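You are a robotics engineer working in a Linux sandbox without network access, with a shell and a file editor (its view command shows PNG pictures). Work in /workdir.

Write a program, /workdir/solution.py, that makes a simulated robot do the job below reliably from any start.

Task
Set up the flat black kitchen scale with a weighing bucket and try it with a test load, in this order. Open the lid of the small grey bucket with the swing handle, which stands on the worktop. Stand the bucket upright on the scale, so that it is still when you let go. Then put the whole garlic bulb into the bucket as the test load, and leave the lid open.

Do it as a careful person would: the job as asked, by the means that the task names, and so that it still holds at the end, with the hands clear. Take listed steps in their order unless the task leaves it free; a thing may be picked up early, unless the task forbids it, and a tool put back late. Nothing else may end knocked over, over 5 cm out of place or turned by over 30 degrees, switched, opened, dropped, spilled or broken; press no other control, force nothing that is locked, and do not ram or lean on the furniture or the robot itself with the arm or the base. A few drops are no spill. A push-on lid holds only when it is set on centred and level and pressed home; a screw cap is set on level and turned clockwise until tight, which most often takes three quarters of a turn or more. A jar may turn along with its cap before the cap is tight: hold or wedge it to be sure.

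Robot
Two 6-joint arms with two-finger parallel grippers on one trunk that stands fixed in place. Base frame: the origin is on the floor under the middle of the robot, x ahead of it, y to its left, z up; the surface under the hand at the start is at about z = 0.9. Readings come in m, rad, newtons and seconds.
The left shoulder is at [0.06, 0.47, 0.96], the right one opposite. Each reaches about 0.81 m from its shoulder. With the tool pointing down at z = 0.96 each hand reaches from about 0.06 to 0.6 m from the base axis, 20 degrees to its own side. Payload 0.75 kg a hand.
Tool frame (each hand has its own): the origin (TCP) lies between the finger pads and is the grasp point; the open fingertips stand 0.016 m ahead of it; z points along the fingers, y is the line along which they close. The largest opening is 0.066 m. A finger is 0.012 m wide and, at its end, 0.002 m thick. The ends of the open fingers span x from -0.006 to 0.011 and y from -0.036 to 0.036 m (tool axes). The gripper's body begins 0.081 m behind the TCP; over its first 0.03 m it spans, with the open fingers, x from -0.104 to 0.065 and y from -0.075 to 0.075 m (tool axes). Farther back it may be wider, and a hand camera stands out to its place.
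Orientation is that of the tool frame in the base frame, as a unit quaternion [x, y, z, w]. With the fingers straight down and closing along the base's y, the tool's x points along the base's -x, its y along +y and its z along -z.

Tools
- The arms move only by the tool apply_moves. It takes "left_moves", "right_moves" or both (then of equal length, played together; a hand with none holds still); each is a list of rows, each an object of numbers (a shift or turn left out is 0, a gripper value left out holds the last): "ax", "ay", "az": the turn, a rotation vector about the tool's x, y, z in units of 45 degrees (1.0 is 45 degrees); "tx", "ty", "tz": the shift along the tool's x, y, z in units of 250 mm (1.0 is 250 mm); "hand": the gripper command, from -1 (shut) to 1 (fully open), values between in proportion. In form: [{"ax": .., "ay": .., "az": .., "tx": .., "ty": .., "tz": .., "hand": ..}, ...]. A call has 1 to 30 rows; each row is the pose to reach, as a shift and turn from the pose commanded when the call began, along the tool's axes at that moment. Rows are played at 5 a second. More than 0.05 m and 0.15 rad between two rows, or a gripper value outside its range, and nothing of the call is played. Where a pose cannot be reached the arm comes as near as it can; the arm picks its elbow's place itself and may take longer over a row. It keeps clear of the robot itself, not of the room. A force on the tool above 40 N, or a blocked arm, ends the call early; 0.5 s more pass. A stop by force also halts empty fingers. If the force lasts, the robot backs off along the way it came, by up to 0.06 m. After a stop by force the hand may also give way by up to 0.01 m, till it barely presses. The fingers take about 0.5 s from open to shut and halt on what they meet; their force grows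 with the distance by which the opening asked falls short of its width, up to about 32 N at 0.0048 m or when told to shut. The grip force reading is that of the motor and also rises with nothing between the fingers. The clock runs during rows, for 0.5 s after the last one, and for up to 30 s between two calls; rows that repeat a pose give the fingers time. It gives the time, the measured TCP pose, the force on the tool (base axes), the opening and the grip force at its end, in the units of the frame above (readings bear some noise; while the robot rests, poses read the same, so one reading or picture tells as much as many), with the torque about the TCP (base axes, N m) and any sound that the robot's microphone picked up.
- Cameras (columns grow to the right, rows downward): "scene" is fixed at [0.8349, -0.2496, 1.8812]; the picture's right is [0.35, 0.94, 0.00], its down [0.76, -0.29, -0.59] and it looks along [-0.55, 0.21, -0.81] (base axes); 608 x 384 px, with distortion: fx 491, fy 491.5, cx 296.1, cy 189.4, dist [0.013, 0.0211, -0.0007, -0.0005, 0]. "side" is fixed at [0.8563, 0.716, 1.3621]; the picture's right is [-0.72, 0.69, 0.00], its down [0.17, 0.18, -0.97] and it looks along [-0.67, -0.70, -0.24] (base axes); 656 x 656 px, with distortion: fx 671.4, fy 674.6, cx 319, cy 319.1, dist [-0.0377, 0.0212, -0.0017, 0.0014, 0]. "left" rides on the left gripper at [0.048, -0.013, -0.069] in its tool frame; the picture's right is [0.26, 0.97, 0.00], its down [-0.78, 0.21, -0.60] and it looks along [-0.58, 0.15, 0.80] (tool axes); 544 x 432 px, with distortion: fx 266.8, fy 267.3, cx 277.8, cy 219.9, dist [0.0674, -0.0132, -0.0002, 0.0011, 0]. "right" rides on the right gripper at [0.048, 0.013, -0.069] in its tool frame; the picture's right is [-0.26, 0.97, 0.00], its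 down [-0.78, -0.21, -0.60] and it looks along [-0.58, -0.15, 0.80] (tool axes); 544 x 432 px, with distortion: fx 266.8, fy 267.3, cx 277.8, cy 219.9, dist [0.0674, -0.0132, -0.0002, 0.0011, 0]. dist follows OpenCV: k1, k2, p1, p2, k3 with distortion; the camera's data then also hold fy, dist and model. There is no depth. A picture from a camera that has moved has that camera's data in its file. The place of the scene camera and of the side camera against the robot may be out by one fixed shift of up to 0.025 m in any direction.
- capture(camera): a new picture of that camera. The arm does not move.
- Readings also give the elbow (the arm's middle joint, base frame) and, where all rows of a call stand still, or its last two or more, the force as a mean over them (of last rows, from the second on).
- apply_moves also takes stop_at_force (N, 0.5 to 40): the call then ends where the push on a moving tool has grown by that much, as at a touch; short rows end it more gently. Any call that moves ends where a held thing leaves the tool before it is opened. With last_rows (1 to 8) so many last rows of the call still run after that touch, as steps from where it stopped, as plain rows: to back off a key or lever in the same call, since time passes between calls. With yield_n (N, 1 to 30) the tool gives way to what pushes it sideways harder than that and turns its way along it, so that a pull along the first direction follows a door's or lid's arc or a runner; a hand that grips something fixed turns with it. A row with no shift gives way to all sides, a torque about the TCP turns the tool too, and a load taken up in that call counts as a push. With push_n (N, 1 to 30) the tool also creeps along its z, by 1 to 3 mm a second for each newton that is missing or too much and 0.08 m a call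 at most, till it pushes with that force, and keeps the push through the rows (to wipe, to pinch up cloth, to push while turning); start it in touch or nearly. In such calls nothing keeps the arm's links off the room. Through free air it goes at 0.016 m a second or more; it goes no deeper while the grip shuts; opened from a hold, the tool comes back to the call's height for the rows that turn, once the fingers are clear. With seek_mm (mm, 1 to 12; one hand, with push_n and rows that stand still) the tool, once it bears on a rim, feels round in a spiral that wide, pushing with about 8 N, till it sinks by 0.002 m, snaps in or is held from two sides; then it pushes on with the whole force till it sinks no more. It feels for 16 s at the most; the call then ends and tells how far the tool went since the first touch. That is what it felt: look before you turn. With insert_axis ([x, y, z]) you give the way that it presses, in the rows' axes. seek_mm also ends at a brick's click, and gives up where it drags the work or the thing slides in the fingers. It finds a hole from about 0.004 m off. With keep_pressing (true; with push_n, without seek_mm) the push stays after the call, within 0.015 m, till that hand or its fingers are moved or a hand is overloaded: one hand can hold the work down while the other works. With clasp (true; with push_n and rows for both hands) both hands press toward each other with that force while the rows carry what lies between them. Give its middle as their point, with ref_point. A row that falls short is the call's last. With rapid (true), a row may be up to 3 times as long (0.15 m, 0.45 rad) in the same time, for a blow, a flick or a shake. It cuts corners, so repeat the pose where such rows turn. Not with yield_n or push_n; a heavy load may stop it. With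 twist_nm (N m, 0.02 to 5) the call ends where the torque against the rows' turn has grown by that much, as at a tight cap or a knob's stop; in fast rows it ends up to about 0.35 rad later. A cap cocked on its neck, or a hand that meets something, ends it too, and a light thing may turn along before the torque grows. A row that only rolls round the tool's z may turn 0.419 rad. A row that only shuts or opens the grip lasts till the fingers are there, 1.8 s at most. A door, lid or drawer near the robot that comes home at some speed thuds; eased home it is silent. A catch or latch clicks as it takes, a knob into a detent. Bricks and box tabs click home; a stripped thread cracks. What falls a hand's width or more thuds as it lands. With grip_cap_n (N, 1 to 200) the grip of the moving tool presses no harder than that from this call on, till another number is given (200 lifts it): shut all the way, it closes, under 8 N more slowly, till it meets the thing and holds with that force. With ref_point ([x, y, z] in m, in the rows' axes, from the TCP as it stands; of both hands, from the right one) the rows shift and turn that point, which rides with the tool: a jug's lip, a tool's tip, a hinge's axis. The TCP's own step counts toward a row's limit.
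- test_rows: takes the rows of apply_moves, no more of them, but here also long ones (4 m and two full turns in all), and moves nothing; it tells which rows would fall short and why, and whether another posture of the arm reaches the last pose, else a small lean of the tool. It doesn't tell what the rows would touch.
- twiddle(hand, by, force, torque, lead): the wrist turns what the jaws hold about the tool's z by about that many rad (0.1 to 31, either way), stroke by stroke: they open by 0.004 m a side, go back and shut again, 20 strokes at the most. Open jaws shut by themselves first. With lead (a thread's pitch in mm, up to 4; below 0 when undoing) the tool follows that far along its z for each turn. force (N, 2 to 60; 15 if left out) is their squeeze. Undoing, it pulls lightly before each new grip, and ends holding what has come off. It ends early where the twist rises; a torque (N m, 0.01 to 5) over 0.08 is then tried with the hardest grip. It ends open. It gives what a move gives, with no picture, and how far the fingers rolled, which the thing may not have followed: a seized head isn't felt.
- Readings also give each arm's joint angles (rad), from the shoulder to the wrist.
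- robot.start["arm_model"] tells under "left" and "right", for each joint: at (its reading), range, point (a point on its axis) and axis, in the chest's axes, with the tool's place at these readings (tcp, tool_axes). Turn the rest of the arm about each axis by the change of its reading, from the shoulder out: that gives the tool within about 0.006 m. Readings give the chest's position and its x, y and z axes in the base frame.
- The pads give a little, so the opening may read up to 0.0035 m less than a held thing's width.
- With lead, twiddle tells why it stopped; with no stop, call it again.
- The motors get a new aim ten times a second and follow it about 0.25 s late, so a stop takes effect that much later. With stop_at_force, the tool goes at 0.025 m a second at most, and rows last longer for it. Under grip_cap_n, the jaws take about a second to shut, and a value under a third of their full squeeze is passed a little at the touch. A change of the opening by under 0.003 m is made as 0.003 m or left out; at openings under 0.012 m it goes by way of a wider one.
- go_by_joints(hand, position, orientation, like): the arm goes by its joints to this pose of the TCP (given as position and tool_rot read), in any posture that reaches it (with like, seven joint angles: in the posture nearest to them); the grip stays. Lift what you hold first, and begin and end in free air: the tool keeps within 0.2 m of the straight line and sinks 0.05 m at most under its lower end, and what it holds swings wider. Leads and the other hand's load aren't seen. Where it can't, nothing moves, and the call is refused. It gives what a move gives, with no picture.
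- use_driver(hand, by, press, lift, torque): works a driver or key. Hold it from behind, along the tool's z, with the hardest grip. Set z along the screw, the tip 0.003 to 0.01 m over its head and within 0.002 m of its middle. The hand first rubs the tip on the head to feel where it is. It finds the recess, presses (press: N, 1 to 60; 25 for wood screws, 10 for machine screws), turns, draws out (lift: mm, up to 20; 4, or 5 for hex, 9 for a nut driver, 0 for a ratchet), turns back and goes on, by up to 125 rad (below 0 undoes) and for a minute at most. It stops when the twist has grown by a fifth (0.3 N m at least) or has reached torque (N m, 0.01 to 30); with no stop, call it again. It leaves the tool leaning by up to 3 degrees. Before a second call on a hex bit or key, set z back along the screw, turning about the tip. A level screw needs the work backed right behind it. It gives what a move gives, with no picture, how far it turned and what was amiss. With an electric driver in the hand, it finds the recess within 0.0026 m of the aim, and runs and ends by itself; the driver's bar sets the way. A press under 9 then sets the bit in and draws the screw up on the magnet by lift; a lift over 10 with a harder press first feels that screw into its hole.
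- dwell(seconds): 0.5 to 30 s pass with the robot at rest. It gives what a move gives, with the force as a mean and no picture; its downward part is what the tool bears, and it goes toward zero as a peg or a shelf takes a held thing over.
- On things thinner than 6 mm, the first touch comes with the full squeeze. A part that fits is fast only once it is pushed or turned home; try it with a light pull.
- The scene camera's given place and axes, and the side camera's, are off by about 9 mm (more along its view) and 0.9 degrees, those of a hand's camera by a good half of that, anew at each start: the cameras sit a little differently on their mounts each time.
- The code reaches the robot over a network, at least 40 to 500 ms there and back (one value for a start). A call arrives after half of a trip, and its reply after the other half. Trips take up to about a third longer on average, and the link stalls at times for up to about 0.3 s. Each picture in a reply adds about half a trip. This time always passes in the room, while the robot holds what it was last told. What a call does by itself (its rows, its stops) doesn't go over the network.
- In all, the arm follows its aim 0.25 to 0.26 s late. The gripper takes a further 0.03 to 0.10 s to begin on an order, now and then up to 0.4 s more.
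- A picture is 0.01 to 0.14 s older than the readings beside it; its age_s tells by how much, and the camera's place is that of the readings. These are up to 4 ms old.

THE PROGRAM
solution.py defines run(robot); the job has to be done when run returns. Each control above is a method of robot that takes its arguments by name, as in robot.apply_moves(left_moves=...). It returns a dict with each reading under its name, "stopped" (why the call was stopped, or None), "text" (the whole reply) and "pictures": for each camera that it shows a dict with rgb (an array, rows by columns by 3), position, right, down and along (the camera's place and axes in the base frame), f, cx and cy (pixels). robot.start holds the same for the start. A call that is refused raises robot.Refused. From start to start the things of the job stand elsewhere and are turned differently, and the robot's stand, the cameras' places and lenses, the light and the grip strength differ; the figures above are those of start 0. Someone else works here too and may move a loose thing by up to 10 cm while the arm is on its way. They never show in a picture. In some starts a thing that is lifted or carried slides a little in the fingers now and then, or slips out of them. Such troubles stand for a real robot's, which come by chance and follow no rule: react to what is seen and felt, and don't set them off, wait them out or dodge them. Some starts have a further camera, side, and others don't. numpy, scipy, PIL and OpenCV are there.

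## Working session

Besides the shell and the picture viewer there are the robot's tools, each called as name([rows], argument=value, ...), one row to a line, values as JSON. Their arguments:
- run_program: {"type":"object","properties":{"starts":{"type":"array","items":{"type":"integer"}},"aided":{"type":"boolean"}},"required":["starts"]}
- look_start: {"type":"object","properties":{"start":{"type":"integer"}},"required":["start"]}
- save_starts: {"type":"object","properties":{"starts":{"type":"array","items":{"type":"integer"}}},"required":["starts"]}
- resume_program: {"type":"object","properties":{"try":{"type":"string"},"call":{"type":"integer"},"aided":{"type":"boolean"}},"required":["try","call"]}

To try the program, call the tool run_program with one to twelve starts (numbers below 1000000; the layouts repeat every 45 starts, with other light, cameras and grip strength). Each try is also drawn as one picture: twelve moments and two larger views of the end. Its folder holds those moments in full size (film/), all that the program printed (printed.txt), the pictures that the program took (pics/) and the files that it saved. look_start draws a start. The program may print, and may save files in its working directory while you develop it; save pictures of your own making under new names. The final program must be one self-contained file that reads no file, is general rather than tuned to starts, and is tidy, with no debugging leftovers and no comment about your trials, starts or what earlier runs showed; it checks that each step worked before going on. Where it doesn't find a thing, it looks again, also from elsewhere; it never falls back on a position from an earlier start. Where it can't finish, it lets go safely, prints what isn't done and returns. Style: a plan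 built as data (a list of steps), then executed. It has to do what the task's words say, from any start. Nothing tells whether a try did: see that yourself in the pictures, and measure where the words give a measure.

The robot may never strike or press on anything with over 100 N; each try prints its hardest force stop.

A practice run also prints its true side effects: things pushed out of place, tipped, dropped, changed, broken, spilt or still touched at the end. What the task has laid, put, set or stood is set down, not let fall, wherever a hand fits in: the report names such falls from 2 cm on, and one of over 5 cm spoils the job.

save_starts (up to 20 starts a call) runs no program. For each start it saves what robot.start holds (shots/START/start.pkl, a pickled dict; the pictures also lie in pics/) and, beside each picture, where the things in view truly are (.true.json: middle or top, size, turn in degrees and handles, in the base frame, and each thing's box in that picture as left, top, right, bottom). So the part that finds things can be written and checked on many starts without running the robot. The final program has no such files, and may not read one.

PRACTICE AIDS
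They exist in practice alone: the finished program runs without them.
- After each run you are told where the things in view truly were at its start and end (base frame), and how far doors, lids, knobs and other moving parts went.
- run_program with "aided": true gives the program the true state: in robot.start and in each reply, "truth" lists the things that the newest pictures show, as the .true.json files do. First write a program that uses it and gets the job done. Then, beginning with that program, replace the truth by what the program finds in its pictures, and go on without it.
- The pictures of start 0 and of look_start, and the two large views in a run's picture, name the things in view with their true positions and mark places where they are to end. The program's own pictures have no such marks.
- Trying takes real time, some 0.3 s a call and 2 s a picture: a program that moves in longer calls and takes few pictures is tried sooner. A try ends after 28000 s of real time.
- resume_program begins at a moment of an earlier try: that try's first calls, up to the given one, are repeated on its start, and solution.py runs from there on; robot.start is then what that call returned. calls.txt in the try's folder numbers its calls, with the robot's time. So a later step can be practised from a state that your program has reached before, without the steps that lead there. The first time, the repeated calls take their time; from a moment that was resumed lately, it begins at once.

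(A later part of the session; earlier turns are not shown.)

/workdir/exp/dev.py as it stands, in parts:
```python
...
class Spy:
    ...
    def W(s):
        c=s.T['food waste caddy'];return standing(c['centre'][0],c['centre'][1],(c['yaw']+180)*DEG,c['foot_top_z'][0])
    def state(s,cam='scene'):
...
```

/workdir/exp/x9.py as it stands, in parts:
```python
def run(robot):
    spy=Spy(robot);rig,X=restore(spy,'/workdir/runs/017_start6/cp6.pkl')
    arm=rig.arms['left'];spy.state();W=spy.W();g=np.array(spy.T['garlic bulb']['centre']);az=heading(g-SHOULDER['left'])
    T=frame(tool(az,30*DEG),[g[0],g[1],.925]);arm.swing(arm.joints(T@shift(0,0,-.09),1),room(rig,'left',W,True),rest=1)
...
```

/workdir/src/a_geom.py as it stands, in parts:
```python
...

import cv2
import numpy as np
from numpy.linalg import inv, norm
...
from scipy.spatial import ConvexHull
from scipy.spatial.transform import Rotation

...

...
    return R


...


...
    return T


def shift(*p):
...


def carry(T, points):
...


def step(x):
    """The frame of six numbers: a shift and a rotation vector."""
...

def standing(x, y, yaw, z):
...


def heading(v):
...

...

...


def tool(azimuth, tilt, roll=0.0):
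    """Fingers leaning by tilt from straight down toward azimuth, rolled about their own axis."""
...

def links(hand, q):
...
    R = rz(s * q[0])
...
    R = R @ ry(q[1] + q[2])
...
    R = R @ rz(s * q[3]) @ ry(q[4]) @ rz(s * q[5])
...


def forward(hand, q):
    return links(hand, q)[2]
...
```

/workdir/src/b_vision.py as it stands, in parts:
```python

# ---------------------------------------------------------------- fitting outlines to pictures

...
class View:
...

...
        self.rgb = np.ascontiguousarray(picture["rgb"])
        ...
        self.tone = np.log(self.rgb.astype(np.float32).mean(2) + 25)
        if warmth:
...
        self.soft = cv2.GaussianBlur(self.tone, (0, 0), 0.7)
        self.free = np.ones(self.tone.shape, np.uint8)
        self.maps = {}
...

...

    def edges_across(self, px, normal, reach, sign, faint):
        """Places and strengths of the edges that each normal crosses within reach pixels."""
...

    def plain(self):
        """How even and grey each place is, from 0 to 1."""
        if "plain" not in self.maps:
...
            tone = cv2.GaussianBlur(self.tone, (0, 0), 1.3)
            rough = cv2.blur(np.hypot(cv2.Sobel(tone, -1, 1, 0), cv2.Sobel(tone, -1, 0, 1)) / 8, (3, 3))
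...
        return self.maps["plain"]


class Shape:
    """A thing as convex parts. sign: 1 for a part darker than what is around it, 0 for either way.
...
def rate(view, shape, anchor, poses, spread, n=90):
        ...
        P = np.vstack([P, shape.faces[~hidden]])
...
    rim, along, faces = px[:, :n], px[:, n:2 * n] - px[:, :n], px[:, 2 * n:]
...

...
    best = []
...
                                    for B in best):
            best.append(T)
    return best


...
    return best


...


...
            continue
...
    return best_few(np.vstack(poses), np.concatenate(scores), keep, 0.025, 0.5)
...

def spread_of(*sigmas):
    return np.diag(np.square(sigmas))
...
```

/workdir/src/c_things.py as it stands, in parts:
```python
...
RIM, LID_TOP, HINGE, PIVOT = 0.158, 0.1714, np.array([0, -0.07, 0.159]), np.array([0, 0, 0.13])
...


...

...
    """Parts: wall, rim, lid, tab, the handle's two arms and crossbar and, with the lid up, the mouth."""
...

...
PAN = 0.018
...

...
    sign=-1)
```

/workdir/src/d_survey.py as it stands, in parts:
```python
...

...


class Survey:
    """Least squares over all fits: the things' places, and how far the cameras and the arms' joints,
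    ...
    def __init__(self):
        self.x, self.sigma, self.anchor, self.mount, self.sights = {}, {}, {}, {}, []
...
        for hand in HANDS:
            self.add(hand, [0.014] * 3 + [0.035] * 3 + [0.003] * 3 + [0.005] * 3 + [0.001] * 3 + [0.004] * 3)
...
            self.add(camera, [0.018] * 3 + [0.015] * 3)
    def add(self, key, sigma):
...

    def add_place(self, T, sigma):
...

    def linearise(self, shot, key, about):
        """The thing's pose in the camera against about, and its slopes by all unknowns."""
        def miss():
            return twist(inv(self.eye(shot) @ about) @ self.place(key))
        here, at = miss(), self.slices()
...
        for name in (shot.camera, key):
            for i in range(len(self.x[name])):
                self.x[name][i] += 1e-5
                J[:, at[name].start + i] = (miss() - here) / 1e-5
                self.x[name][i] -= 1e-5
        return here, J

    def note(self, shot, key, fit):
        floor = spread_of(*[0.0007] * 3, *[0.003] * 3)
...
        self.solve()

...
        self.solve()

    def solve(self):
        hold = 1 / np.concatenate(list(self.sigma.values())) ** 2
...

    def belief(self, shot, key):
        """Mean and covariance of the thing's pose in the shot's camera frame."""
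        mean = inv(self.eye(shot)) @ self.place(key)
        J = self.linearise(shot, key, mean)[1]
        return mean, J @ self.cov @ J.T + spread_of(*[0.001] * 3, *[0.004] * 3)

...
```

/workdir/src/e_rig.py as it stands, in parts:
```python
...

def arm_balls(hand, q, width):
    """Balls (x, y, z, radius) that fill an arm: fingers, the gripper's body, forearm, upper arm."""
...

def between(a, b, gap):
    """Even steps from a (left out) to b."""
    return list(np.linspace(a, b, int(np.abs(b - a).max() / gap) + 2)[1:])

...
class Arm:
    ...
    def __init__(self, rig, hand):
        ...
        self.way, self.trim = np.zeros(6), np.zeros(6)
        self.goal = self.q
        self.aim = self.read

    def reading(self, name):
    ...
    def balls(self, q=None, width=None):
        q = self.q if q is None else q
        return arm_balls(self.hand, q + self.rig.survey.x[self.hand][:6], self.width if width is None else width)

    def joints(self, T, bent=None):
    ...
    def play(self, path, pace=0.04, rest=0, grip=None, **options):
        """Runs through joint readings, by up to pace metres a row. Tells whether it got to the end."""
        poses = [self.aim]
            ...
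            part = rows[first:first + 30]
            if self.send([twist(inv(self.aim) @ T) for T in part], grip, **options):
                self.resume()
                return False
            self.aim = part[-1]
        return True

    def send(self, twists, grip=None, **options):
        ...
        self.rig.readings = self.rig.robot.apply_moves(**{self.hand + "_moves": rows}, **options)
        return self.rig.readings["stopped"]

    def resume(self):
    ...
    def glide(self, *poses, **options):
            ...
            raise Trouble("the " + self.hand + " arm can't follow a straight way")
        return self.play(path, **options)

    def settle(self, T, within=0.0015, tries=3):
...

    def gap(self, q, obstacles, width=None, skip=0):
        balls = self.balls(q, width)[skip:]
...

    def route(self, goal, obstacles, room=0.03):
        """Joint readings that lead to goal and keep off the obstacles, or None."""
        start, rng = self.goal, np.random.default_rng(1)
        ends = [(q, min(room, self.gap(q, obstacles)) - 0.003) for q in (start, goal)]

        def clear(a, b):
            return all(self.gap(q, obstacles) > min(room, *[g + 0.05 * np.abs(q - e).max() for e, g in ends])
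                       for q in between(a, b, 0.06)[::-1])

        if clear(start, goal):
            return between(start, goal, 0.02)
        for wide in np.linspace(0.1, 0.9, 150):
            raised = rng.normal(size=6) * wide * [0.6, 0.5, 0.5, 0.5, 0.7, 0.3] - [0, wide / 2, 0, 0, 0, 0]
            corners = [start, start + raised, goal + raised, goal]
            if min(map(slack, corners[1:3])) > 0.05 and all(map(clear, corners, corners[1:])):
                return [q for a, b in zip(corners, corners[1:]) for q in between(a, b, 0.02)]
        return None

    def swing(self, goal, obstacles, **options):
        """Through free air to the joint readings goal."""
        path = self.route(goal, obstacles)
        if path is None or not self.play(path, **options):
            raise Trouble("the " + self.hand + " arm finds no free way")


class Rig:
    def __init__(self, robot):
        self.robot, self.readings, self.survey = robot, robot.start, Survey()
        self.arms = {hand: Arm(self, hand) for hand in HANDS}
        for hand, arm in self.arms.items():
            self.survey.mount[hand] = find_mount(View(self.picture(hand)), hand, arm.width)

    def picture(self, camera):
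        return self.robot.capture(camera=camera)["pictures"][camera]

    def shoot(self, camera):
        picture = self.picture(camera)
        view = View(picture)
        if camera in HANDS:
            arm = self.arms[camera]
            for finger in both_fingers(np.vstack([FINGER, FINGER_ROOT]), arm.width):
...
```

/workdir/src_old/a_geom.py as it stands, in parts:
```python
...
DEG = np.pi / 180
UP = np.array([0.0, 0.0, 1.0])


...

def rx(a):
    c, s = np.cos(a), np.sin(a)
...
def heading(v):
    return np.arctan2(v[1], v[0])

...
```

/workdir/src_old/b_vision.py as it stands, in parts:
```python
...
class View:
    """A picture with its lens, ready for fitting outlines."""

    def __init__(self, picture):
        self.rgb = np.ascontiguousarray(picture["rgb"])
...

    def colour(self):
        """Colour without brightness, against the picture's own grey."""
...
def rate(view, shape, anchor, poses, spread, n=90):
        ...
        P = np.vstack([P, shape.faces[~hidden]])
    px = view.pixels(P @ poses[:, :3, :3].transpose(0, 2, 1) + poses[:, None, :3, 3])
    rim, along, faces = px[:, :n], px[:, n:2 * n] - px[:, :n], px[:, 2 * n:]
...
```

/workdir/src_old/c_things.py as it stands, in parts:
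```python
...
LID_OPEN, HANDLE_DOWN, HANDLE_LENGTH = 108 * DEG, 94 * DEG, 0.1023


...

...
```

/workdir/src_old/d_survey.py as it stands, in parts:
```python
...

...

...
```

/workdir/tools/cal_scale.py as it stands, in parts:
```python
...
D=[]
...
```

View /workdir/view/a.png

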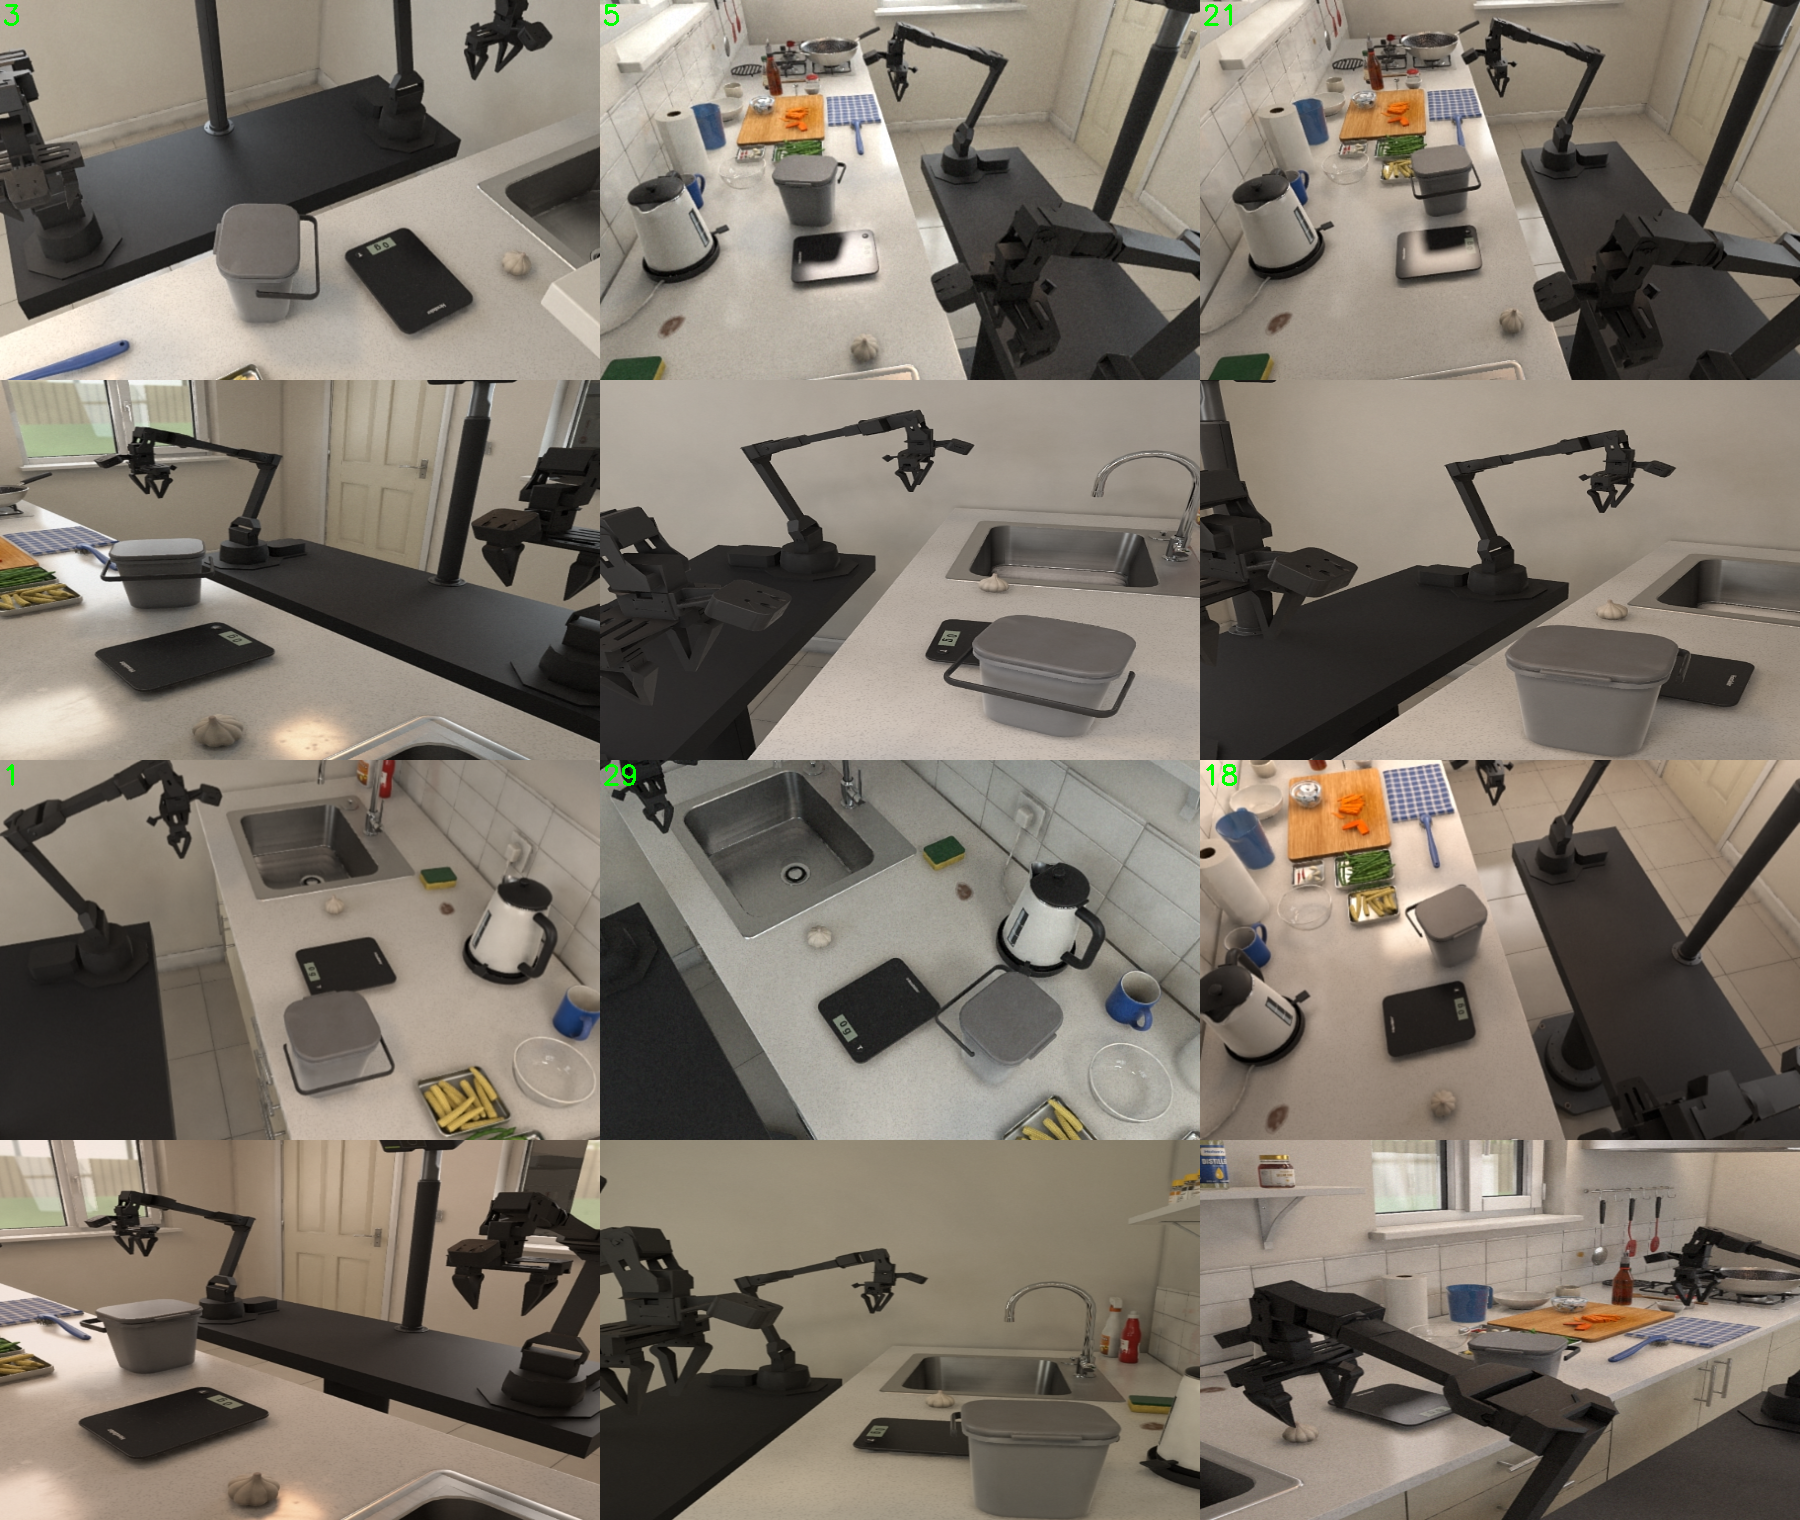

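```bash
cd /workdir && cp -r src src_old && python3 - <<'E'
import re
p='src/a_geom.py';s=open(p).read()
a=s.index('def rx(a):');b=s.index('def step(x):')
s=s[:a]+'''def about(axis, angle):
    """Rotation about the base's axis 0, 1 or 2 by one angle or an array of them."""
    i, j = (axis + 1) % 3, (axis + 2) % 3
    R, sine = np.zeros(np.shape(angle) + (3, 3)), np.sin(angle)
    R[..., i, i] = R[..., j, j] = np.cos(angle)
    R[..., axis, axis], R[..., j, i], R[..., i, j] = 1, sine, -sine
    return R


rx, ry, rz = (partial(about, axis) for axis in range(3))


def frame(R, p=(0, 0, 0)):
    T = np.zeros(np.broadcast_shapes(R.shape[:-2], np.shape(p)[:-1]) + (4, 4))
    T[..., :3, :3], T[..., :3, 3], T[..., 3, 3] = R, p, 1
    return T


def shift(*p):
    return frame(np.eye(3), p)


def carry(T, points):
    points = np.asarray(points, float)
    return points @ np.swapaxes(T[..., :3, :3], -1, -2) + (T[..., None, :3, 3] if points.ndim > 1 else T[..., :3, 3])


'''+s[b:]
a=s.index('def standing(');b=s.index('def heading(')
s=s[:a]+'''def standing(x, y, yaw, z):
    return frame(rz(yaw), np.stack(np.broadcast_arrays(x, y, z), -1))


'''+s[b:]
s=s.replace("return np.arctan2(v[1], v[0])","return np.arctan2(v[..., 1], v[..., 0])")
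a=s.index('def links(');b=s.index('def forward(')
s=s[:a]+'''def links(hand, q):
    """Elbow, wrist and tool frame at one or many sets of joint angles."""
    s, q = SENSE[hand], np.moveaxis(q, -1, 0)
    R = rz(s * q[0])
    elbow = SHOULDER[hand] + UPPER_ARM * (R @ ry(q[1] + ELBOW_SET))[..., 2]
    R = R @ ry(q[1] + q[2])
    wrist = elbow + FOREARM * R[..., 2]
    R = R @ rz(s * q[3]) @ ry(q[4]) @ rz(s * q[5])
    return elbow, wrist, frame(R, wrist + WRIST_TO_TCP * R[..., 2])


'''+s[b:]
s=s.replace("import cv2\n","from collections import Counter, namedtuple\nfrom functools import partial\nfrom itertools import product\n\nimport cv2\n")
s=s.replace('''UP = np.array([0.0, 0.0, 1.0])\n''','')
s=s.replace('''def tool(azimuth''','''def apart(A, B):
    """How far the points within a hand's width of two frames lie from each other."""
    x = twist(inv(A) @ B)
    return norm(x[:3]) + 0.08 * norm(x[3:])


def tool(azimuth''')
open(p,'w').write(s)

p='src/b_vision.py';s=open(p).read()
s=s.replace('''    """A picture with its lens, ready for fitting outlines."""

    def __init__(self, picture):''','''    """A picture with its lens, ready for fitting outlines: by brightness, or by red against blue."""

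    def __init__(self, picture, warmth=False):''')
s=s.replace('''        self.soft = cv2.GaussianBlur(self.tone, (0, 0), 0.7)
''','''        if warmth:
            red, _, blue = np.log(cv2.GaussianBlur(self.rgb.astype(np.float32), (0, 0), 1) + 10).transpose(2, 0, 1)
            self.tone = red - blue
        self.soft = cv2.GaussianBlur(self.tone, (0, 0), 0.7)
''')
s=s.replace('''    def edges_across(''','''    def cover_ball(self, centre, radius):
        if centre[2] > radius and norm(centre[:2]) < 1.6 * centre[2]:
            u, v = np.round(self.pixels(centre)).astype(int).tolist()
            cv2.circle(self.free, (u, v), int(self.focal[0] * radius * norm(centre) / centre[2] ** 2) + 2, 0, -1)

    def edges_across(''')
a=s.index('    def colour(self):');b=s.index('class Shape:')
s=s[:a]+'''    def plain(self):
        """How even and grey each place is, from 0 to 1."""
        if "plain" not in self.maps:
            colour = np.log(cv2.GaussianBlur(self.rgb, (0, 0), 1.5).astype(np.float32) + 15)
            colour -= colour.mean(2, keepdims=True)
            colour -= np.median(colour.reshape(-1, 3)[::7], axis=0)
            tone = cv2.GaussianBlur(self.tone, (0, 0), 1.3)
            rough = cv2.blur(np.hypot(cv2.Sobel(tone, -1, 1, 0), cv2.Sobel(tone, -1, 0, 1)) / 8, (3, 3))
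            self.maps["plain"] = np.exp(-(rough / 0.03) ** 2 - (norm(colour, axis=2) / 0.2) ** 2)
        return self.maps["plain"]


'''+s[b:]
s=s.replace("px = view.pixels(P @ poses[:, :3, :3].transpose(0, 2, 1) + poses[:, None, :3, 3])","px = view.pixels(carry(poses, P))")
a=s.index('def best_few(');b=s.index('def spread_of(')
s=s[:a]+'''def best_few(poses, scores, keep, distance, turn):
    best = []
    for T in poses[np.argsort(-scores)[:2000]]:
        if len(best) < keep and all(norm(T[:3, 3] - B[:3, 3]) > distance or norm(T[:3, 0] - B[:3, 0]) > turn
                                    for B in best):
            best.append(T)
    return best


def search(view, shape, belief):
    """The best fit among poses drawn from a belief, shaken to free it from neighbouring edges."""
    (mean, cov), rng = belief, np.random.default_rng(0)
    draws = rng.normal(size=(2500, 6)) @ np.linalg.cholesky(cov).T * 1.2
    poses = mean @ frame(Rotation.from_rotvec(draws[:, 3:]).as_matrix(), draws[:, :3])
    guesses = [mean] + best_few(poses, rate(view, shape, mean, poses, 4), 5, 0.008, 0.1)
    best = max((Fit(view, shape, T, belief) for T in guesses), key=lambda fit: fit.score)
    for _ in range(16 if best.count else 0):
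        shaken = best.T @ step(np.linalg.cholesky(inv(best.weight / 70 + inv(cov))) @ rng.normal(size=6))
        best = max(best, Fit(view, shape, shaken, belief, (2.5, 1.7, 1.2, 1)), key=lambda fit: fit.score)
    return best


def grid(area, gap):
    """Places (x, y) that fill an area, given by its lowest and highest corner."""
    return np.stack(np.meshgrid(*[np.arange(a + gap / 2, b, gap) for a, b in zip(*area)]), -1).reshape(-1, 2)


def sweep(view, eye, shape, area, z, keep=10):
    """Poses in the camera frame at which a thing might stand within an area, at height z."""
    into, poses, scores = inv(eye), [np.zeros((0, 4, 4))], [np.zeros(0)]
    tile = np.min(np.r_[0.2, np.subtract(area[1], area[0])])
    for centre in grid(area, tile):
        middle = carry(into, [*centre, z])
        if middle[2] < 0.1 or np.abs(middle[:2]).max() > middle[2] + tile:
            continue
        gap = max(0.008, 5 * norm(middle) / view.focal[0])
        spread = int(np.clip(round(0.55 * gap * view.focal[0] / norm(middle)), 3, 6))
        for yaw in np.arange(0, 360, 15) * DEG:
            poses.append(into @ standing(*grid((centre - tile / 2, centre + tile / 2), gap).T, yaw, z))
            scores.append(rate(view, shape, into @ standing(*centre, yaw, z), poses[-1], spread))
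    return best_few(np.vstack(poses), np.concatenate(scores), keep, 0.025, 0.5)


def warm_spots(view, eye, places, radius):
    """For each place, how clearly a ball of that radius is a little warmer in colour than its surroundings."""
    P = carry(inv(eye), places)
    across = np.cross(P, [0, 1, 0])
    sides = np.stack([across, np.cross(P, across)], 1)
    sides /= norm(sides, axis=2, keepdims=True)
    round_ = np.exp(2j * np.pi * np.arange(16) / 16)

    def warmth(*sizes):
        offsets = np.concatenate([size * radius * round_ for size in sizes])
        px = view.pixels(P[:, None] + np.c_[offsets.real, offsets.imag] @ sides)
        ok = view.usable(px) & (P[:, 2:] > 0.03)
        values = np.sort(np.where(ok, view.soft[view.cell(px)], 9), axis=1)
        return ok.mean(1), [values[np.arange(len(P)), (share * ok.sum(1)).astype(int)] for share in (0.2, 0.5, 0.8)]

    (shown, inner), (around, outer) = warmth(0.3, 0.7), warmth(1.3, 1.7)
    contrast, mottle = inner[1] - outer[1], inner[2] - inner[0] + outer[2] - outer[0]
    clear = (inner[0] - outer[2]) / (mottle + 0.05)
    return np.where((shown > 0.8) & (around > 0.5) & (contrast < 0.25), clear, -1)


'''+s[b:]
open(p,'w').write(s)

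p='src/c_things.py';s=open(p).read()
s=s.replace('''LID_OPEN, HANDLE_DOWN, HANDLE_LENGTH = 108 * DEG, 94 * DEG, 0.1023
''','''FOOT_RADIUS, HANDLE_SIDE, HANDLE_LENGTH = 0.07, 0.092, 0.1023
SHUT, AJAR, RAISED = 0.0, 2.6 * DEG, 108 * DEG
BACK, FRONT = 94 * DEG, -94 * DEG
''').replace("def bucket_shape(lid=0.0, handle=HANDLE_DOWN):","def bucket_shape(lid, handle):")
s+='''

# The scale's frame: origin under the middle of its pan, x away from the display.
PAN = 0.018
SCALE = Shape([np.vstack([ring(0.109, 0.084, 0.0185, z) for z in (0.0105, PAN)]) - [0.018, 0, 0],
               np.vstack([ring(0.097, 0.072, 0.015, z) for z in (0.002, 0.0105)]) - [0.018, 0, 0],
               block((-0.1165, -0.092), (-0.03, 0.03), (PAN, PAN + 0.0002))],
              sign=[1, 1, -1], faces=block((-0.07, -0.03, 0.01, 0.05), (-0.06, -0.02, 0.02, 0.06), (PAN,)))

# The garlic's frame: origin in the middle of the bulb.
BULB_RADIUS, BULB_HEIGHT = 0.026, 0.02
GARLIC = Shape([np.vstack([ring(r, r, r, z - BULB_HEIGHT, 7) for r, z in (
    (0.012, 0.001), (0.021, 0.005), (0.026, 0.012), (0.027, 0.018), (0.024, 0.025), (0.016, 0.032), (0.007, 0.038))])],
    sign=-1)
'''
open(p,'w').write(s)

p='src/d_survey.py';s=open(p).read()
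a=s.index('class Shot:');b=s.index('class Survey:')
s=s[:a]+'''Shot = namedtuple("Shot", "camera picture read q widths arms")


'''+s[b:]
a=s.index('    def linearise(');b=s.index('    def solve(self):')
s=s[:a]+'''    def linearise(self, shot, key, about):
        """The thing's pose in the camera against about, and its slopes by all unknowns."""
        def miss():
            return twist(inv(self.eye(shot) @ about) @ self.place(key))
        here, at = miss(), self.slices()
        J = np.zeros((6, len(self.cov)))
        for name in (shot.camera, key):
            for i in range(len(self.x[name])):
                self.x[name][i] += 1e-5
                J[:, at[name].start + i] = (miss() - here) / 1e-5
                self.x[name][i] -= 1e-5
        return here, J

    def note(self, shot, key, fit):
        floor = spread_of(*[0.0007] * 3, *[0.003] * 3)
        self.sights.append((shot, key, fit.seen, fit.weight @ inv(np.eye(6) + floor @ fit.weight)))
        self.solve()

    def forget(self, shot, key):
        self.sights = [sight for sight in self.sights if sight[0] is not shot or sight[1] != key]
        self.solve()

'''+s[b:]
a=s.index('    def belief(')
s=s[:a]+'''    def belief(self, shot, key):
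        """Mean and covariance of the thing's pose in the shot's camera frame."""
        mean = inv(self.eye(shot)) @ self.place(key)
        J = self.linearise(shot, key, mean)[1]
        return mean, J @ self.cov @ J.T + spread_of(*[0.001] * 3, *[0.004] * 3)

    def guess(self, shot, T, sigma):
        """The same for a thing that is only supposed to be at T."""
        key = self.add_place(T, sigma)
        belief = self.belief(shot, key)
        del self.x[key], self.sigma[key], self.anchor[key]
        self.cov = self.cov[:-6, :-6]
        return belief
'''
s=s.replace('''{}, {}, {}, {}, []
''','''{}, {}, {}, {}, []
        self.cov = np.zeros((0, 0))
''').replace('''        self.x[key], self.sigma[key], self.cov = np.zeros(len(sigma)), np.array(sigma, float), None
''','''        self.x[key], self.sigma[key] = np.zeros(len(sigma)), np.array(sigma, float)
        self.cov = block_diag(self.cov, spread_of(*sigma))
''').replace("for camera in (\"scene\", \"side\"):","for camera in FIXED_CAMERAS:").replace('Shot = namedtuple','FIXED_CAMERAS = ("scene", "side")\nShot = namedtuple')
open(p,'w').write(s)
p='src/a_geom.py';s=open(p).read();s=s.replace("from scipy.spatial import ConvexHull","from scipy.linalg import block_diag\nfrom scipy.spatial import ConvexHull");open(p,'w').write(s)
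E
cat > tools/t_find.py <<'E'
exec(open('tools/lib2.py').read())
AREA=((.25,-.45),(.85,.75));what=sys.argv[1];bad=[];out=[]
for s in range(35):
    d,T=shot(s)
    for cam in('scene','side'):
        p=d['pictures'][cam];E=frame(Rotation.from_matrix(np.column_stack([p['right'],p['down'],p['along']])).as_matrix(),p['position']);S=Survey();sh=Shot(cam,p,E,None,None,None);t=time.time()
        if what=='garlic':
            v=View(p,True);G=grid(AREA,.005);G=np.c_[G,np.full(len(G),.92)];sc=warm_spots(v,E,G,BULB_RADIUS);g=np.array(T['garlic bulb']['centre']);near=norm(G-g,axis=1)<(.06 if cam=='scene' else .1)
            out.append('%d%s %.2f/%.2f'%(s,cam[1],sc[near].max(),sc[~near].max()))
            if sc[near].max()<max(.3,sc[~near].max()):
                im=p['rgb'][:,:,::-1].copy()
                for P,c in((g,(0,255,0)),(G[sc.argmax()],(0,0,255))): cv2.circle(im,tuple(v.pixels(carry(inv(E),P)).astype(int).tolist()),18,c,1)
                im=cv2.resize(im,(400,300));cv2.putText(im,out[-1],(2,14),0,.5,(0,255,0));bad.append(im)
            continue
        c=T['food waste caddy'];W=standing(*c['centre'][:2],(c['yaw']+180)*DEG,.9) if what=='bucket' else standing(*T['kitchen scale pan']['top'][:2],0,.9)
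        v=View(p);B=bucket_shape(SHUT,BACK) if what=='bucket' else SCALE
        F=sorted([Fit(v,B,X,S.guess(sh,E@X,[.02,.02,.0005,.002,.002,.2])) for X in sweep(v,E,B,AREA,.9)],key=lambda f:-f.score)
        e=[twist(inv(W)@E@f.T) for f in F];ok=[norm(x[:3])<.07 and abs(x[5])<.12 for x in e];pos=norm(e[0][:3])<.07
        out.append('%d%s %.2f/%.2f%s'%(s,cam[1],max([f.score for f,o in zip(F,ok) if o]+[0]),max([f.score for f,o in zip(F,ok) if not o]+[0]),'' if ok[0] else ' YAW' if pos else ' POS'))
        if not ok[0]: im=cropto(*draw(v,F[0].T,B,3),3,300);cv2.putText(im,out[-1],(2,14),0,.5,(0,255,0));bad.append(im)
print(what,'%.1fs'%(time.time()-t),' | '.join(out))
if bad: tile(bad[:20],5,'view/%s.png'%what)
E
python3 tools/t_find.py garlic; (OMP_NUM_THREADS=1 python3 tools/t_find.py scale & OMP_NUM_THREADS=1 python3 tools/t_find.py bucket; wait)
```

```text
garlic 0.2s 0c 0.70/0.12 | 0i 1.30/1.29 | 1c 0.56/0.15 | 1i 0.59/0.46 | 2c 0.44/0.31 | 2i 1.07/0.34 | 3c 0.79/0.07 | 3i 0.73/0.13 | 4c 0.39/0.30 | 4i 1.03/0.21 | 5c 0.86/0.18 | 5i 0.54/0.17 | 6c 0.55/0.41 | 6i 0.69/0.17 | 7c 0.78/0.31 | 7i 0.93/0.15 | 8c 0.69/0.27 | 8i 0.95/0.09 | 9c 0.51/0.26 | 9i 1.27/0.10 | 10c 0.61/0.17 | 10i 0.94/0.17 | 11c 0.62/0.20 | 11i 0.66/0.09 | 12c 0.75/0.18 | 12i 0.67/0.12 | 13c 0.80/0.12 | 13i 0.94/0.13 | 14c 0.79/0.22 | 14i 0.57/0.12 | 15c 0.43/0.40 | 15i 1.29/0.24 | 16c 0.79/0.16 | 16i 0.58/0.14 | 17c 0.61/0.11 | 17i 0.19/0.13 | 18c 0.59/0.17 | 18i 0.41/0.25 | 19c 1.03/0.64 | 19i 0.46/0.41 | 20c 0.85/0.26 | 20i 1.29/0.31 | 21c 0.85/0.33 | 21i 0.73/0.12 | 22c 0.43/0.30 | 22i 1.23/0.12 | 23c 0.87/0.51 | 23i 0.97/0.24 | 24c 0.51/0.18 | 24i 1.07/0.11 | 25c 0.74/0.57 | 25i 0.28/0.43 | 26c 0.62/0.10 | 26i 0.76/0.25 | 27c 0.51/0.32 | 27i 0.55/0.13 | 28c 0.66/0.25 | 28i 0.56/0.10 | 29c 0.39/0.54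 | 29i 0.66/0.18 | 30c 0.14/0.19 | 30i 0.57/0.29 | 31c 0.32/0.24 | 31i 0.74/0.43 | 32c 0.45/0.18 | 32i 0.84/0.12 | 33c 0.71/0.43 | 33i 1.23/0.23 | 34c 0.07/0.17 | 34i 0.51/0.46
scale 3.2s 0c 0.70/0.59 | 0i 0.58/0.49 | 1c 0.57/0.50 | 1i 0.58/0.53 | 2c 0.67/0.57 | 2i 0.54/0.49 | 3c 0.70/0.59 | 3i 0.71/0.59 | 4c 0.69/0.59 | 4i 0.52/0.43 | 5c 0.00/0.49 YAW | 5i 0.00/0.39 POS | 6c 0.54/0.45 | 6i 0.60/0.45 | 7c 0.36/0.33 | 7i 0.58/0.51 | 8c 0.61/0.52 | 8i 0.64/0.55 | 9c 0.53/0.42 | 9i 0.61/0.55 | 10c 0.54/0.43 | 10i 0.57/0.48 | 11c 0.55/0.49 | 11i 0.00/0.31 POS | 12c 0.68/0.57 | 12i 0.68/0.59 | 13c 0.62/0.53 | 13i 0.72/0.49 | 14c 0.69/0.57 | 14i 0.55/0.50 | 15c 0.59/0.51 | 15i 0.61/0.54 | 16c 0.69/0.57 | 16i 0.00/0.31 POS | 17c 0.67/0.56 | 17i 0.75/0.53 | 18c 0.66/0.55 | 18i 0.59/0.48 | 19c 0.66/0.55 | 19i 0.54/0.39 | 20c 0.60/0.48 | 20i 0.59/0.51 | 21c 0.00/0.53 YAW | 21i 0.00/0.37 POS | 22c 0.67/0.59 | 22i 0.55/0.49 | 23c 0.71/0.57 | 23i 0.58/0.46 | 24c 0.66/0.39 | 24i 0.68/0.47 | 25c 0.67/0.56 | 25i 0.00/0.33 POS | 26c 0.67/0.57 | 26i 0.76/0.67 | 27c 0.67/0.56 | 27i 0.73/0.32 | 28c 0.67/0.55 | 28i 0.00/0.38 POS | 29c 0.71/0.60 | 29i 0.00/0.31 POS | 30c 0.67/0.55 | 30i 0.00/0.38 POS | 31c 0.60/0.53 | 31i 0.72/0.52 | 32c 0.68/0.58 | 32i 0.70/0.55 | 33c 0.70/0.58 | 33i 0.60/0.50 | 34c 0.66/0.55 | 34i 0.72/0.65
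bucket 3.9s 0c 0.64/0.34 | 0i 0.71/0.53 | 1c 0.62/0.41 | 1i 0.64/0.46 | 2c 0.55/0.42 | 2i 0.70/0.59 | 3c 0.66/0.38 | 3i 0.71/0.65 | 4c 0.67/0.45 | 4i 0.49/0.43 | 5c 0.54/0.48 | 5i 0.67/0.54 | 6c 0.56/0.40 | 6i 0.70/0.50 | 7c 0.52/0.43 | 7i 0.61/0.46 | 8c 0.55/0.43 | 8i 0.72/0.62 | 9c 0.67/0.46 | 9i 0.64/0.48 | 10c 0.60/0.37 | 10i 0.61/0.48 | 11c 0.54/0.41 | 11i 0.69/0.52 | 12c 0.60/0.31 | 12i 0.64/0.45 | 13c 0.63/0.44 | 13i 0.70/0.60 | 14c 0.58/0.40 | 14i 0.61/0.48 | 15c 0.62/0.39 | 15i 0.66/0.51 | 16c 0.61/0.34 | 16i 0.60/0.44 | 17c 0.59/0.39 | 17i 0.67/0.58 | 18c 0.56/0.41 | 18i 0.40/0.34 | 19c 0.62/0.47 | 19i 0.43/0.46 YAW | 20c 0.68/0.33 | 20i 0.66/0.50 | 21c 0.62/0.53 | 21i 0.65/0.47 | 22c 0.61/0.49 | 22i 0.60/0.46 | 23c 0.60/0.35 | 23i 0.71/0.62 | 24c 0.57/0.43 | 24i 0.73/0.54 | 25c 0.65/0.52 | 25i 0.40/0.40 | 26c 0.56/0.36 | 26i 0.68/0.43 | 27c 0.60/0.36 | 27i 0.66/0.53 | 28c 0.61/0.38 | 28i 0.65/0.50 | 29c 0.63/0.36 | 29i 0.59/0.45 | 30c 0.64/0.44 | 30i 0.64/0.46 | 31c 0.60/0.30 | 31i 0.67/0.47 | 32c 0.53/0.38 | 32i 0.67/0.62 | 33c 0.67/0.47 | 33i 0.75/0.59 | 34c 0.67/0.47 | 34i 0.64/0.44
```

```bash
cd /workdir && python3 - <<'E'
p='src/d_survey.py';s=open(p).read();s=s.replace('"camera picture read q widths arms"','"camera picture read q width balls"');open(p,'w').write(s)
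p='src/e_rig.py';s=open(p).read()
a=s.index('def arm_balls(');b=s.index('def between(')
s=s[:a]+'''def balls_at(centres, radius):
    return np.concatenate([centres, np.broadcast_to(radius, centres.shape[:-1])[..., None]], -1)


def arm_balls(hand, q, width):
    """Balls (x, y, z, radius) that fill an arm: fingers, the gripper's body, forearm, upper arm."""
    elbow, wrist, T = links(hand, q)
    finger = FINGER_BALLS + [0, width / 2, 0, 0]
    grip = np.vstack([finger, finger * [1, -1, 1, 1], BODY_BALLS])
    bones = [np.linspace(wrist, elbow, 7, axis=-2)[..., 1:, :], np.linspace(elbow, SHOULDER[hand], 7, axis=-2)[..., 1:4, :]]
    return np.concatenate([balls_at(carry(T, grip[:, :3]), grip[:, 3]), *(balls_at(b, 0.042) for b in bones)], -2)


class Box:
    def __init__(self, low, high, T=np.eye(4)):
        self.low, self.high, self.into = np.array(low), np.array(high), inv(T)

    def gap(self, balls):
        P = carry(self.into, balls[..., :3])
        out = np.maximum(self.low - P, P - self.high)
        return (norm(np.maximum(out, 0), axis=-1) + np.minimum(out.max(-1), 0) - balls[..., 3]).min(-1)


class Balls:
    def __init__(self, balls):
        self.balls = balls.reshape(-1, 4)

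    def gap(self, balls):
        gaps = (cdist(balls[..., :3].reshape(-1, 3), self.balls[:, :3]) - self.balls[:, 3]).min(1)
        return (gaps.reshape(balls.shape[:-1]) - balls[..., 3]).min(-1)


def clearance(balls, obstacles):
    return np.min([np.ones(balls.shape[:-2])] + [thing.gap(balls) for thing in obstacles], 0)


'''+s[b:]
s=s.replace('''    return list(np.linspace(a, b, int(np.abs(b - a).max() / gap) + 2)[1:])''','''    return np.linspace(a, b, int(np.abs(b - a).max() / gap) + 2)[1:]''')
s=s.replace('''        self.goal = self.q
        self.aim = self.read
''','''        self.home = self.goal = self.q
        self.aim, self.load = self.read, 0.0
''')
s=s.replace('''        q = self.q if q is None else q
        return arm_balls(self.hand, q + self.rig.survey.x[self.hand][:6], self.width if width is None else width)
''','''        """The arm's balls at some joint readings, the last one for what it holds."""
        q = (self.q if q is None else q) + self.rig.survey.x[self.hand][:6]
        balls = arm_balls(self.hand, q, self.width if width is None else width)
        held = balls_at(forward(self.hand, q)[..., None, :3, 3], self.load)
        return np.concatenate([balls, held], -2) if self.load else balls
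''')
a=s.index('    def gap(self, q, obstacles')
s=s[:a]+'''    def route(self, goal, obstacles, room=0.03):
        """Joint readings that lead to goal and keep off the obstacles, or None."""
        start, rng = self.goal, np.random.default_rng(1)
        ends = [(q, clearance(self.balls(q, OPEN), obstacles) - 0.003) for q in (start, goal)]

        def through(*corners):
            path = np.vstack([between(a, b, 0.02) for a, b in zip(corners, corners[1:])])
            need = np.min([gap + 0.05 * np.abs(path[::3] - q).max(1) for q, gap in ends], 0)
            clear = clearance(self.balls(path[::3], OPEN), obstacles) > np.minimum(need, room)
            return path if clear.all() else None

        path = through(start, goal)
        for wide in np.linspace(0.1, 0.9, 300):
            if path is not None:
                break
            raised = rng.normal(size=6) * wide * [0.6, 0.5, 0.5, 0.5, 0.7, 0.3] - [0, wide / 2, 0, 0, 0, 0]
            corners = np.clip(np.array([start, goal]) + raised, LOW + 0.15, HIGH - 0.15)
            if slack(corners).min() > 0.05:
                path = through(start, *corners, goal)
        return path

    def swing(self, goal, obstacles, **options):
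        """Through free air to the joint readings goal."""
        path = self.route(goal, obstacles)
        if path is None:
            raise Trouble("the " + self.hand + " arm finds no free way")
        self.trim = np.zeros(6)
        self.play(path, rest=1, **options)
        if np.abs(self.q - goal).max() > 0.3:
            self.resume()
            raise Trouble("the " + self.hand + " arm took another posture")


class Rig:
    def __init__(self, robot):
        self.robot, self.readings, self.survey = robot, robot.start, Survey()
        self.arms = {hand: Arm(self, hand) for hand in HANDS}
        self.fixed = [camera for camera in FIXED_CAMERAS if camera in robot.start["pictures"]]
        for hand, arm in self.arms.items():
            self.survey.mount[hand] = find_mount(View(self.shoot(hand).picture), hand, arm.width)

    def other(self, arm):
        return self.arms[HANDS[arm.hand == HANDS[0]]]

    def shoot(self, camera):
        picture = self.robot.capture(camera=camera)["pictures"][camera]
        if camera in HANDS:
            arm = self.arms[camera]
            return Shot(camera, picture, arm.read, arm.q, arm.width, self.other(arm).balls())
        axes = Rotation.from_matrix(np.column_stack([picture["right"], picture["down"], picture["along"]]))
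        balls = np.vstack([arm.balls() for arm in self.arms.values()])
        return Shot(camera, picture, frame(axes.as_matrix(), picture["position"]), None, None, balls)
'''
s=s.replace('''        """Runs through joint readings, by up to pace metres a row. Tells whether it got to the end."""''','''        """Runs through joint readings, by up to pace metres a row."""''')
s=s.replace('''            if self.send([twist(inv(self.aim) @ T) for T in part], grip, **options):
                self.resume()
                return False
            self.aim = part[-1]
        return True
''','''            self.send([twist(inv(self.aim) @ T) for T in part], grip, **options)
            self.aim = part[-1]
''')
s=s.replace('''        return self.rig.readings["stopped"]
''','''        if self.rig.readings["stopped"]:
            self.resume()
            raise Trouble("the " + self.hand + " arm was stopped: " + str(self.rig.readings["stopped"]))
''')
s=s.replace("        return self.play(path, **options)\n","        self.play(path, **options)\n")
open(p,'w').write(s)
p='src/a_geom.py';s=open(p).read();s=s.replace("from scipy.spatial.transform","from scipy.spatial.distance import cdist\nfrom scipy.spatial.transform");open(p,'w').write(s)
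E
cat > src/f_scene.py <<'E'


# ---------------------------------------------------------------- finding and following the things

WITHIN_REACH = ((0.22, -0.45), (0.82, 0.75))
GOOD_FIT = 0.48
NUDGED = [0.012, 0.012, 0.0005, 0.002, 0.002, 0.12]
ROUGHLY = [0.02, 0.02, 0.0005, 0.002, 0.002, 0.2]
LEANING = [0.012, 0.012, 0.008, 0.07, 0.07, 0.1]


class Thing:
    """shapes: its shape in each of its states; middle: the height to look at. No key: to be found."""

    def __init__(self, name, shapes, middle):
        self.name, self.shapes, self.middle = name, shapes, middle
        self.state, self.key, self.pose = next(iter(shapes)), None, None

    @property
    def centre(self):
        return carry(self.pose, [0, 0, self.middle])


def bucket_boxes(W, lid, handle):
    """The bucket as obstacles; the first two are its body."""
    return [Box((-0.084, -0.05, 0), (0.084, 0.05, LID_TOP), W), Box((-0.06, -0.072, 0), (0.06, 0.075, LID_TOP), W),
            Box((-0.094, -0.006, 0), (0.094, 0.006, 0.104), W @ handle_frame(handle)),
            Box((-0.082, -0.07, 0.16), (0.082, 0.076, LID_TOP), W @ lid_frame(lid))]


class Scene:
    """What is known of the things, and the looks that keep it up to date."""

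    def __init__(self, rig):
        self.rig, self.survey, self.rng = rig, rig.survey, np.random.default_rng(0)
        states = product((SHUT, AJAR, RAISED), (BACK, FRONT))
        self.bucket = Thing("bucket", {state: bucket_shape(*state) for state in states}, 0.11)
        self.scale = Thing("scale", {None: SCALE}, PAN)
        self.garlic, self.site = None, None
        self.stations = {hand: [] for hand in HANDS}

    def room(self):
        """The worktop, the robot's post and, around the scale's first place, the back row, trays and tap."""
        boxes = [Box((-1, -2, 0), (2, 2, WORKTOP)), Box((-0.1, -0.07, 0), (0.06, 0.07, 2))]
        if self.site is None:
            return boxes + [Box((0.6, -2, 0), (2, 2, 2))]
        at = shift(*self.site, 0)
        return boxes + [Box((0.21, -2, 0), (2, 2, 2), at), Box((-0.2, -2, 0), (2, -0.34, WORKTOP + 0.05), at),
                        Box((0.04, 0.46, 0), (2, 2, 1.35), at)]

    def surroundings(self, garlic=True):
        """Obstacles but for the bucket and the arms."""
        found = self.room()
        if self.scale.pose is not None:
            found.append(Box((-0.127, -0.084, 0), (0.091, 0.084, PAN + 0.002), self.scale.pose))
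        if garlic and self.garlic is not None:
            found.append(Balls(np.r_[self.garlic, 0.032]))
        return found

    def obstacles(self, arm):
        found = self.surroundings(garlic=not arm.load) + [Balls(self.rig.other(arm).balls())]
        if self.bucket.pose is not None:
            found += bucket_boxes(self.bucket.pose, *self.bucket.state)
        return found

    def park(self, arm):
        if np.abs(arm.goal - arm.home).max() > 0.1:
            arm.swing(arm.home, self.obstacles(arm), grip=OPEN)

    def face(self, arm, target, far=0.3, avoid=(), anew=False):
        """Takes a hand's camera to where it looks down on target, past the other arm and what is to be
        avoided; anew: in a posture unlike its earlier ones."""
        R = Rotation.from_quat(self.rng.normal(size=(6000, 4))).as_matrix()
        mount = self.survey.mount[arm.hand]
        ray = mount[:3, :3] @ unit([0, -0.33, 1])
        R = R[((R @ ray)[:, 2] < -0.42) & ((R @ ray)[:, 2] > -0.95)]
        ranges = far * self.rng.uniform(0.9, 1.1 + self.rng.random(len(R)) ** 4)[:, None]
        eyes = target - ranges * (R @ ray)
        q = arm.joints(frame(R, eyes - R @ mount[:3, 3]), 1)
        sight = balls_at(np.linspace(eyes, target, 6, axis=1)[:, :-1], np.linspace(0.01, 0.05, 5))
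        hiding = [*avoid, Balls(self.rig.other(arm).balls())]
        if self.bucket.pose is not None and norm((target - self.bucket.centre)[:2]) > 0.08:
            hiding += bucket_boxes(self.bucket.pose, *self.bucket.state)
        obstacles = self.obstacles(arm) + list(avoid)
        low = Box((-1, -2, 0), (2, 2, min(target[2] + far / 5, WORKTOP + LID_TOP)))
        fine = (slack(q) > 0.15) & (clearance(arm.balls(q, OPEN), obstacles + [low]) > 0.035)
        cost = 0.25 * np.abs(q - arm.goal).max(1) + 8 * ranges[:, 0] - 60 * np.minimum(clearance(sight, hiding), 0)
        if anew and self.stations[arm.hand]:
            cost -= np.minimum(cdist(q, self.stations[arm.hand]).min(1), 2)
        for goal in q[fine][np.argsort(cost[fine])[:8]]:
            if arm.route(goal, obstacles) is not None:
                arm.swing(goal, obstacles, grip=OPEN)
                self.stations[arm.hand].append(goal)
                return self.rig.shoot(arm.hand)
        raise Trouble("the " + arm.hand + " arm finds no place to look from")

    def nearest_arm(self, target):
        return min(self.rig.arms.values(), key=lambda arm: norm(target - SHOULDER[arm.hand]))

    def view(self, shot, target=None, warmth=False):
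        """The shot's picture without what the fingers, the arms and the bucket hide of target."""
        view, into = View(shot.picture, warmth), inv(self.survey.eye(shot))
        if shot.camera in HANDS:
            for finger in both_fingers(np.vstack([FINGER, FINGER_ROOT]), shot.width):
                view.cover(carry(inv(self.survey.mount[shot.camera]), finger))
        depth = np.inf if target is None else carry(into, target)[2]
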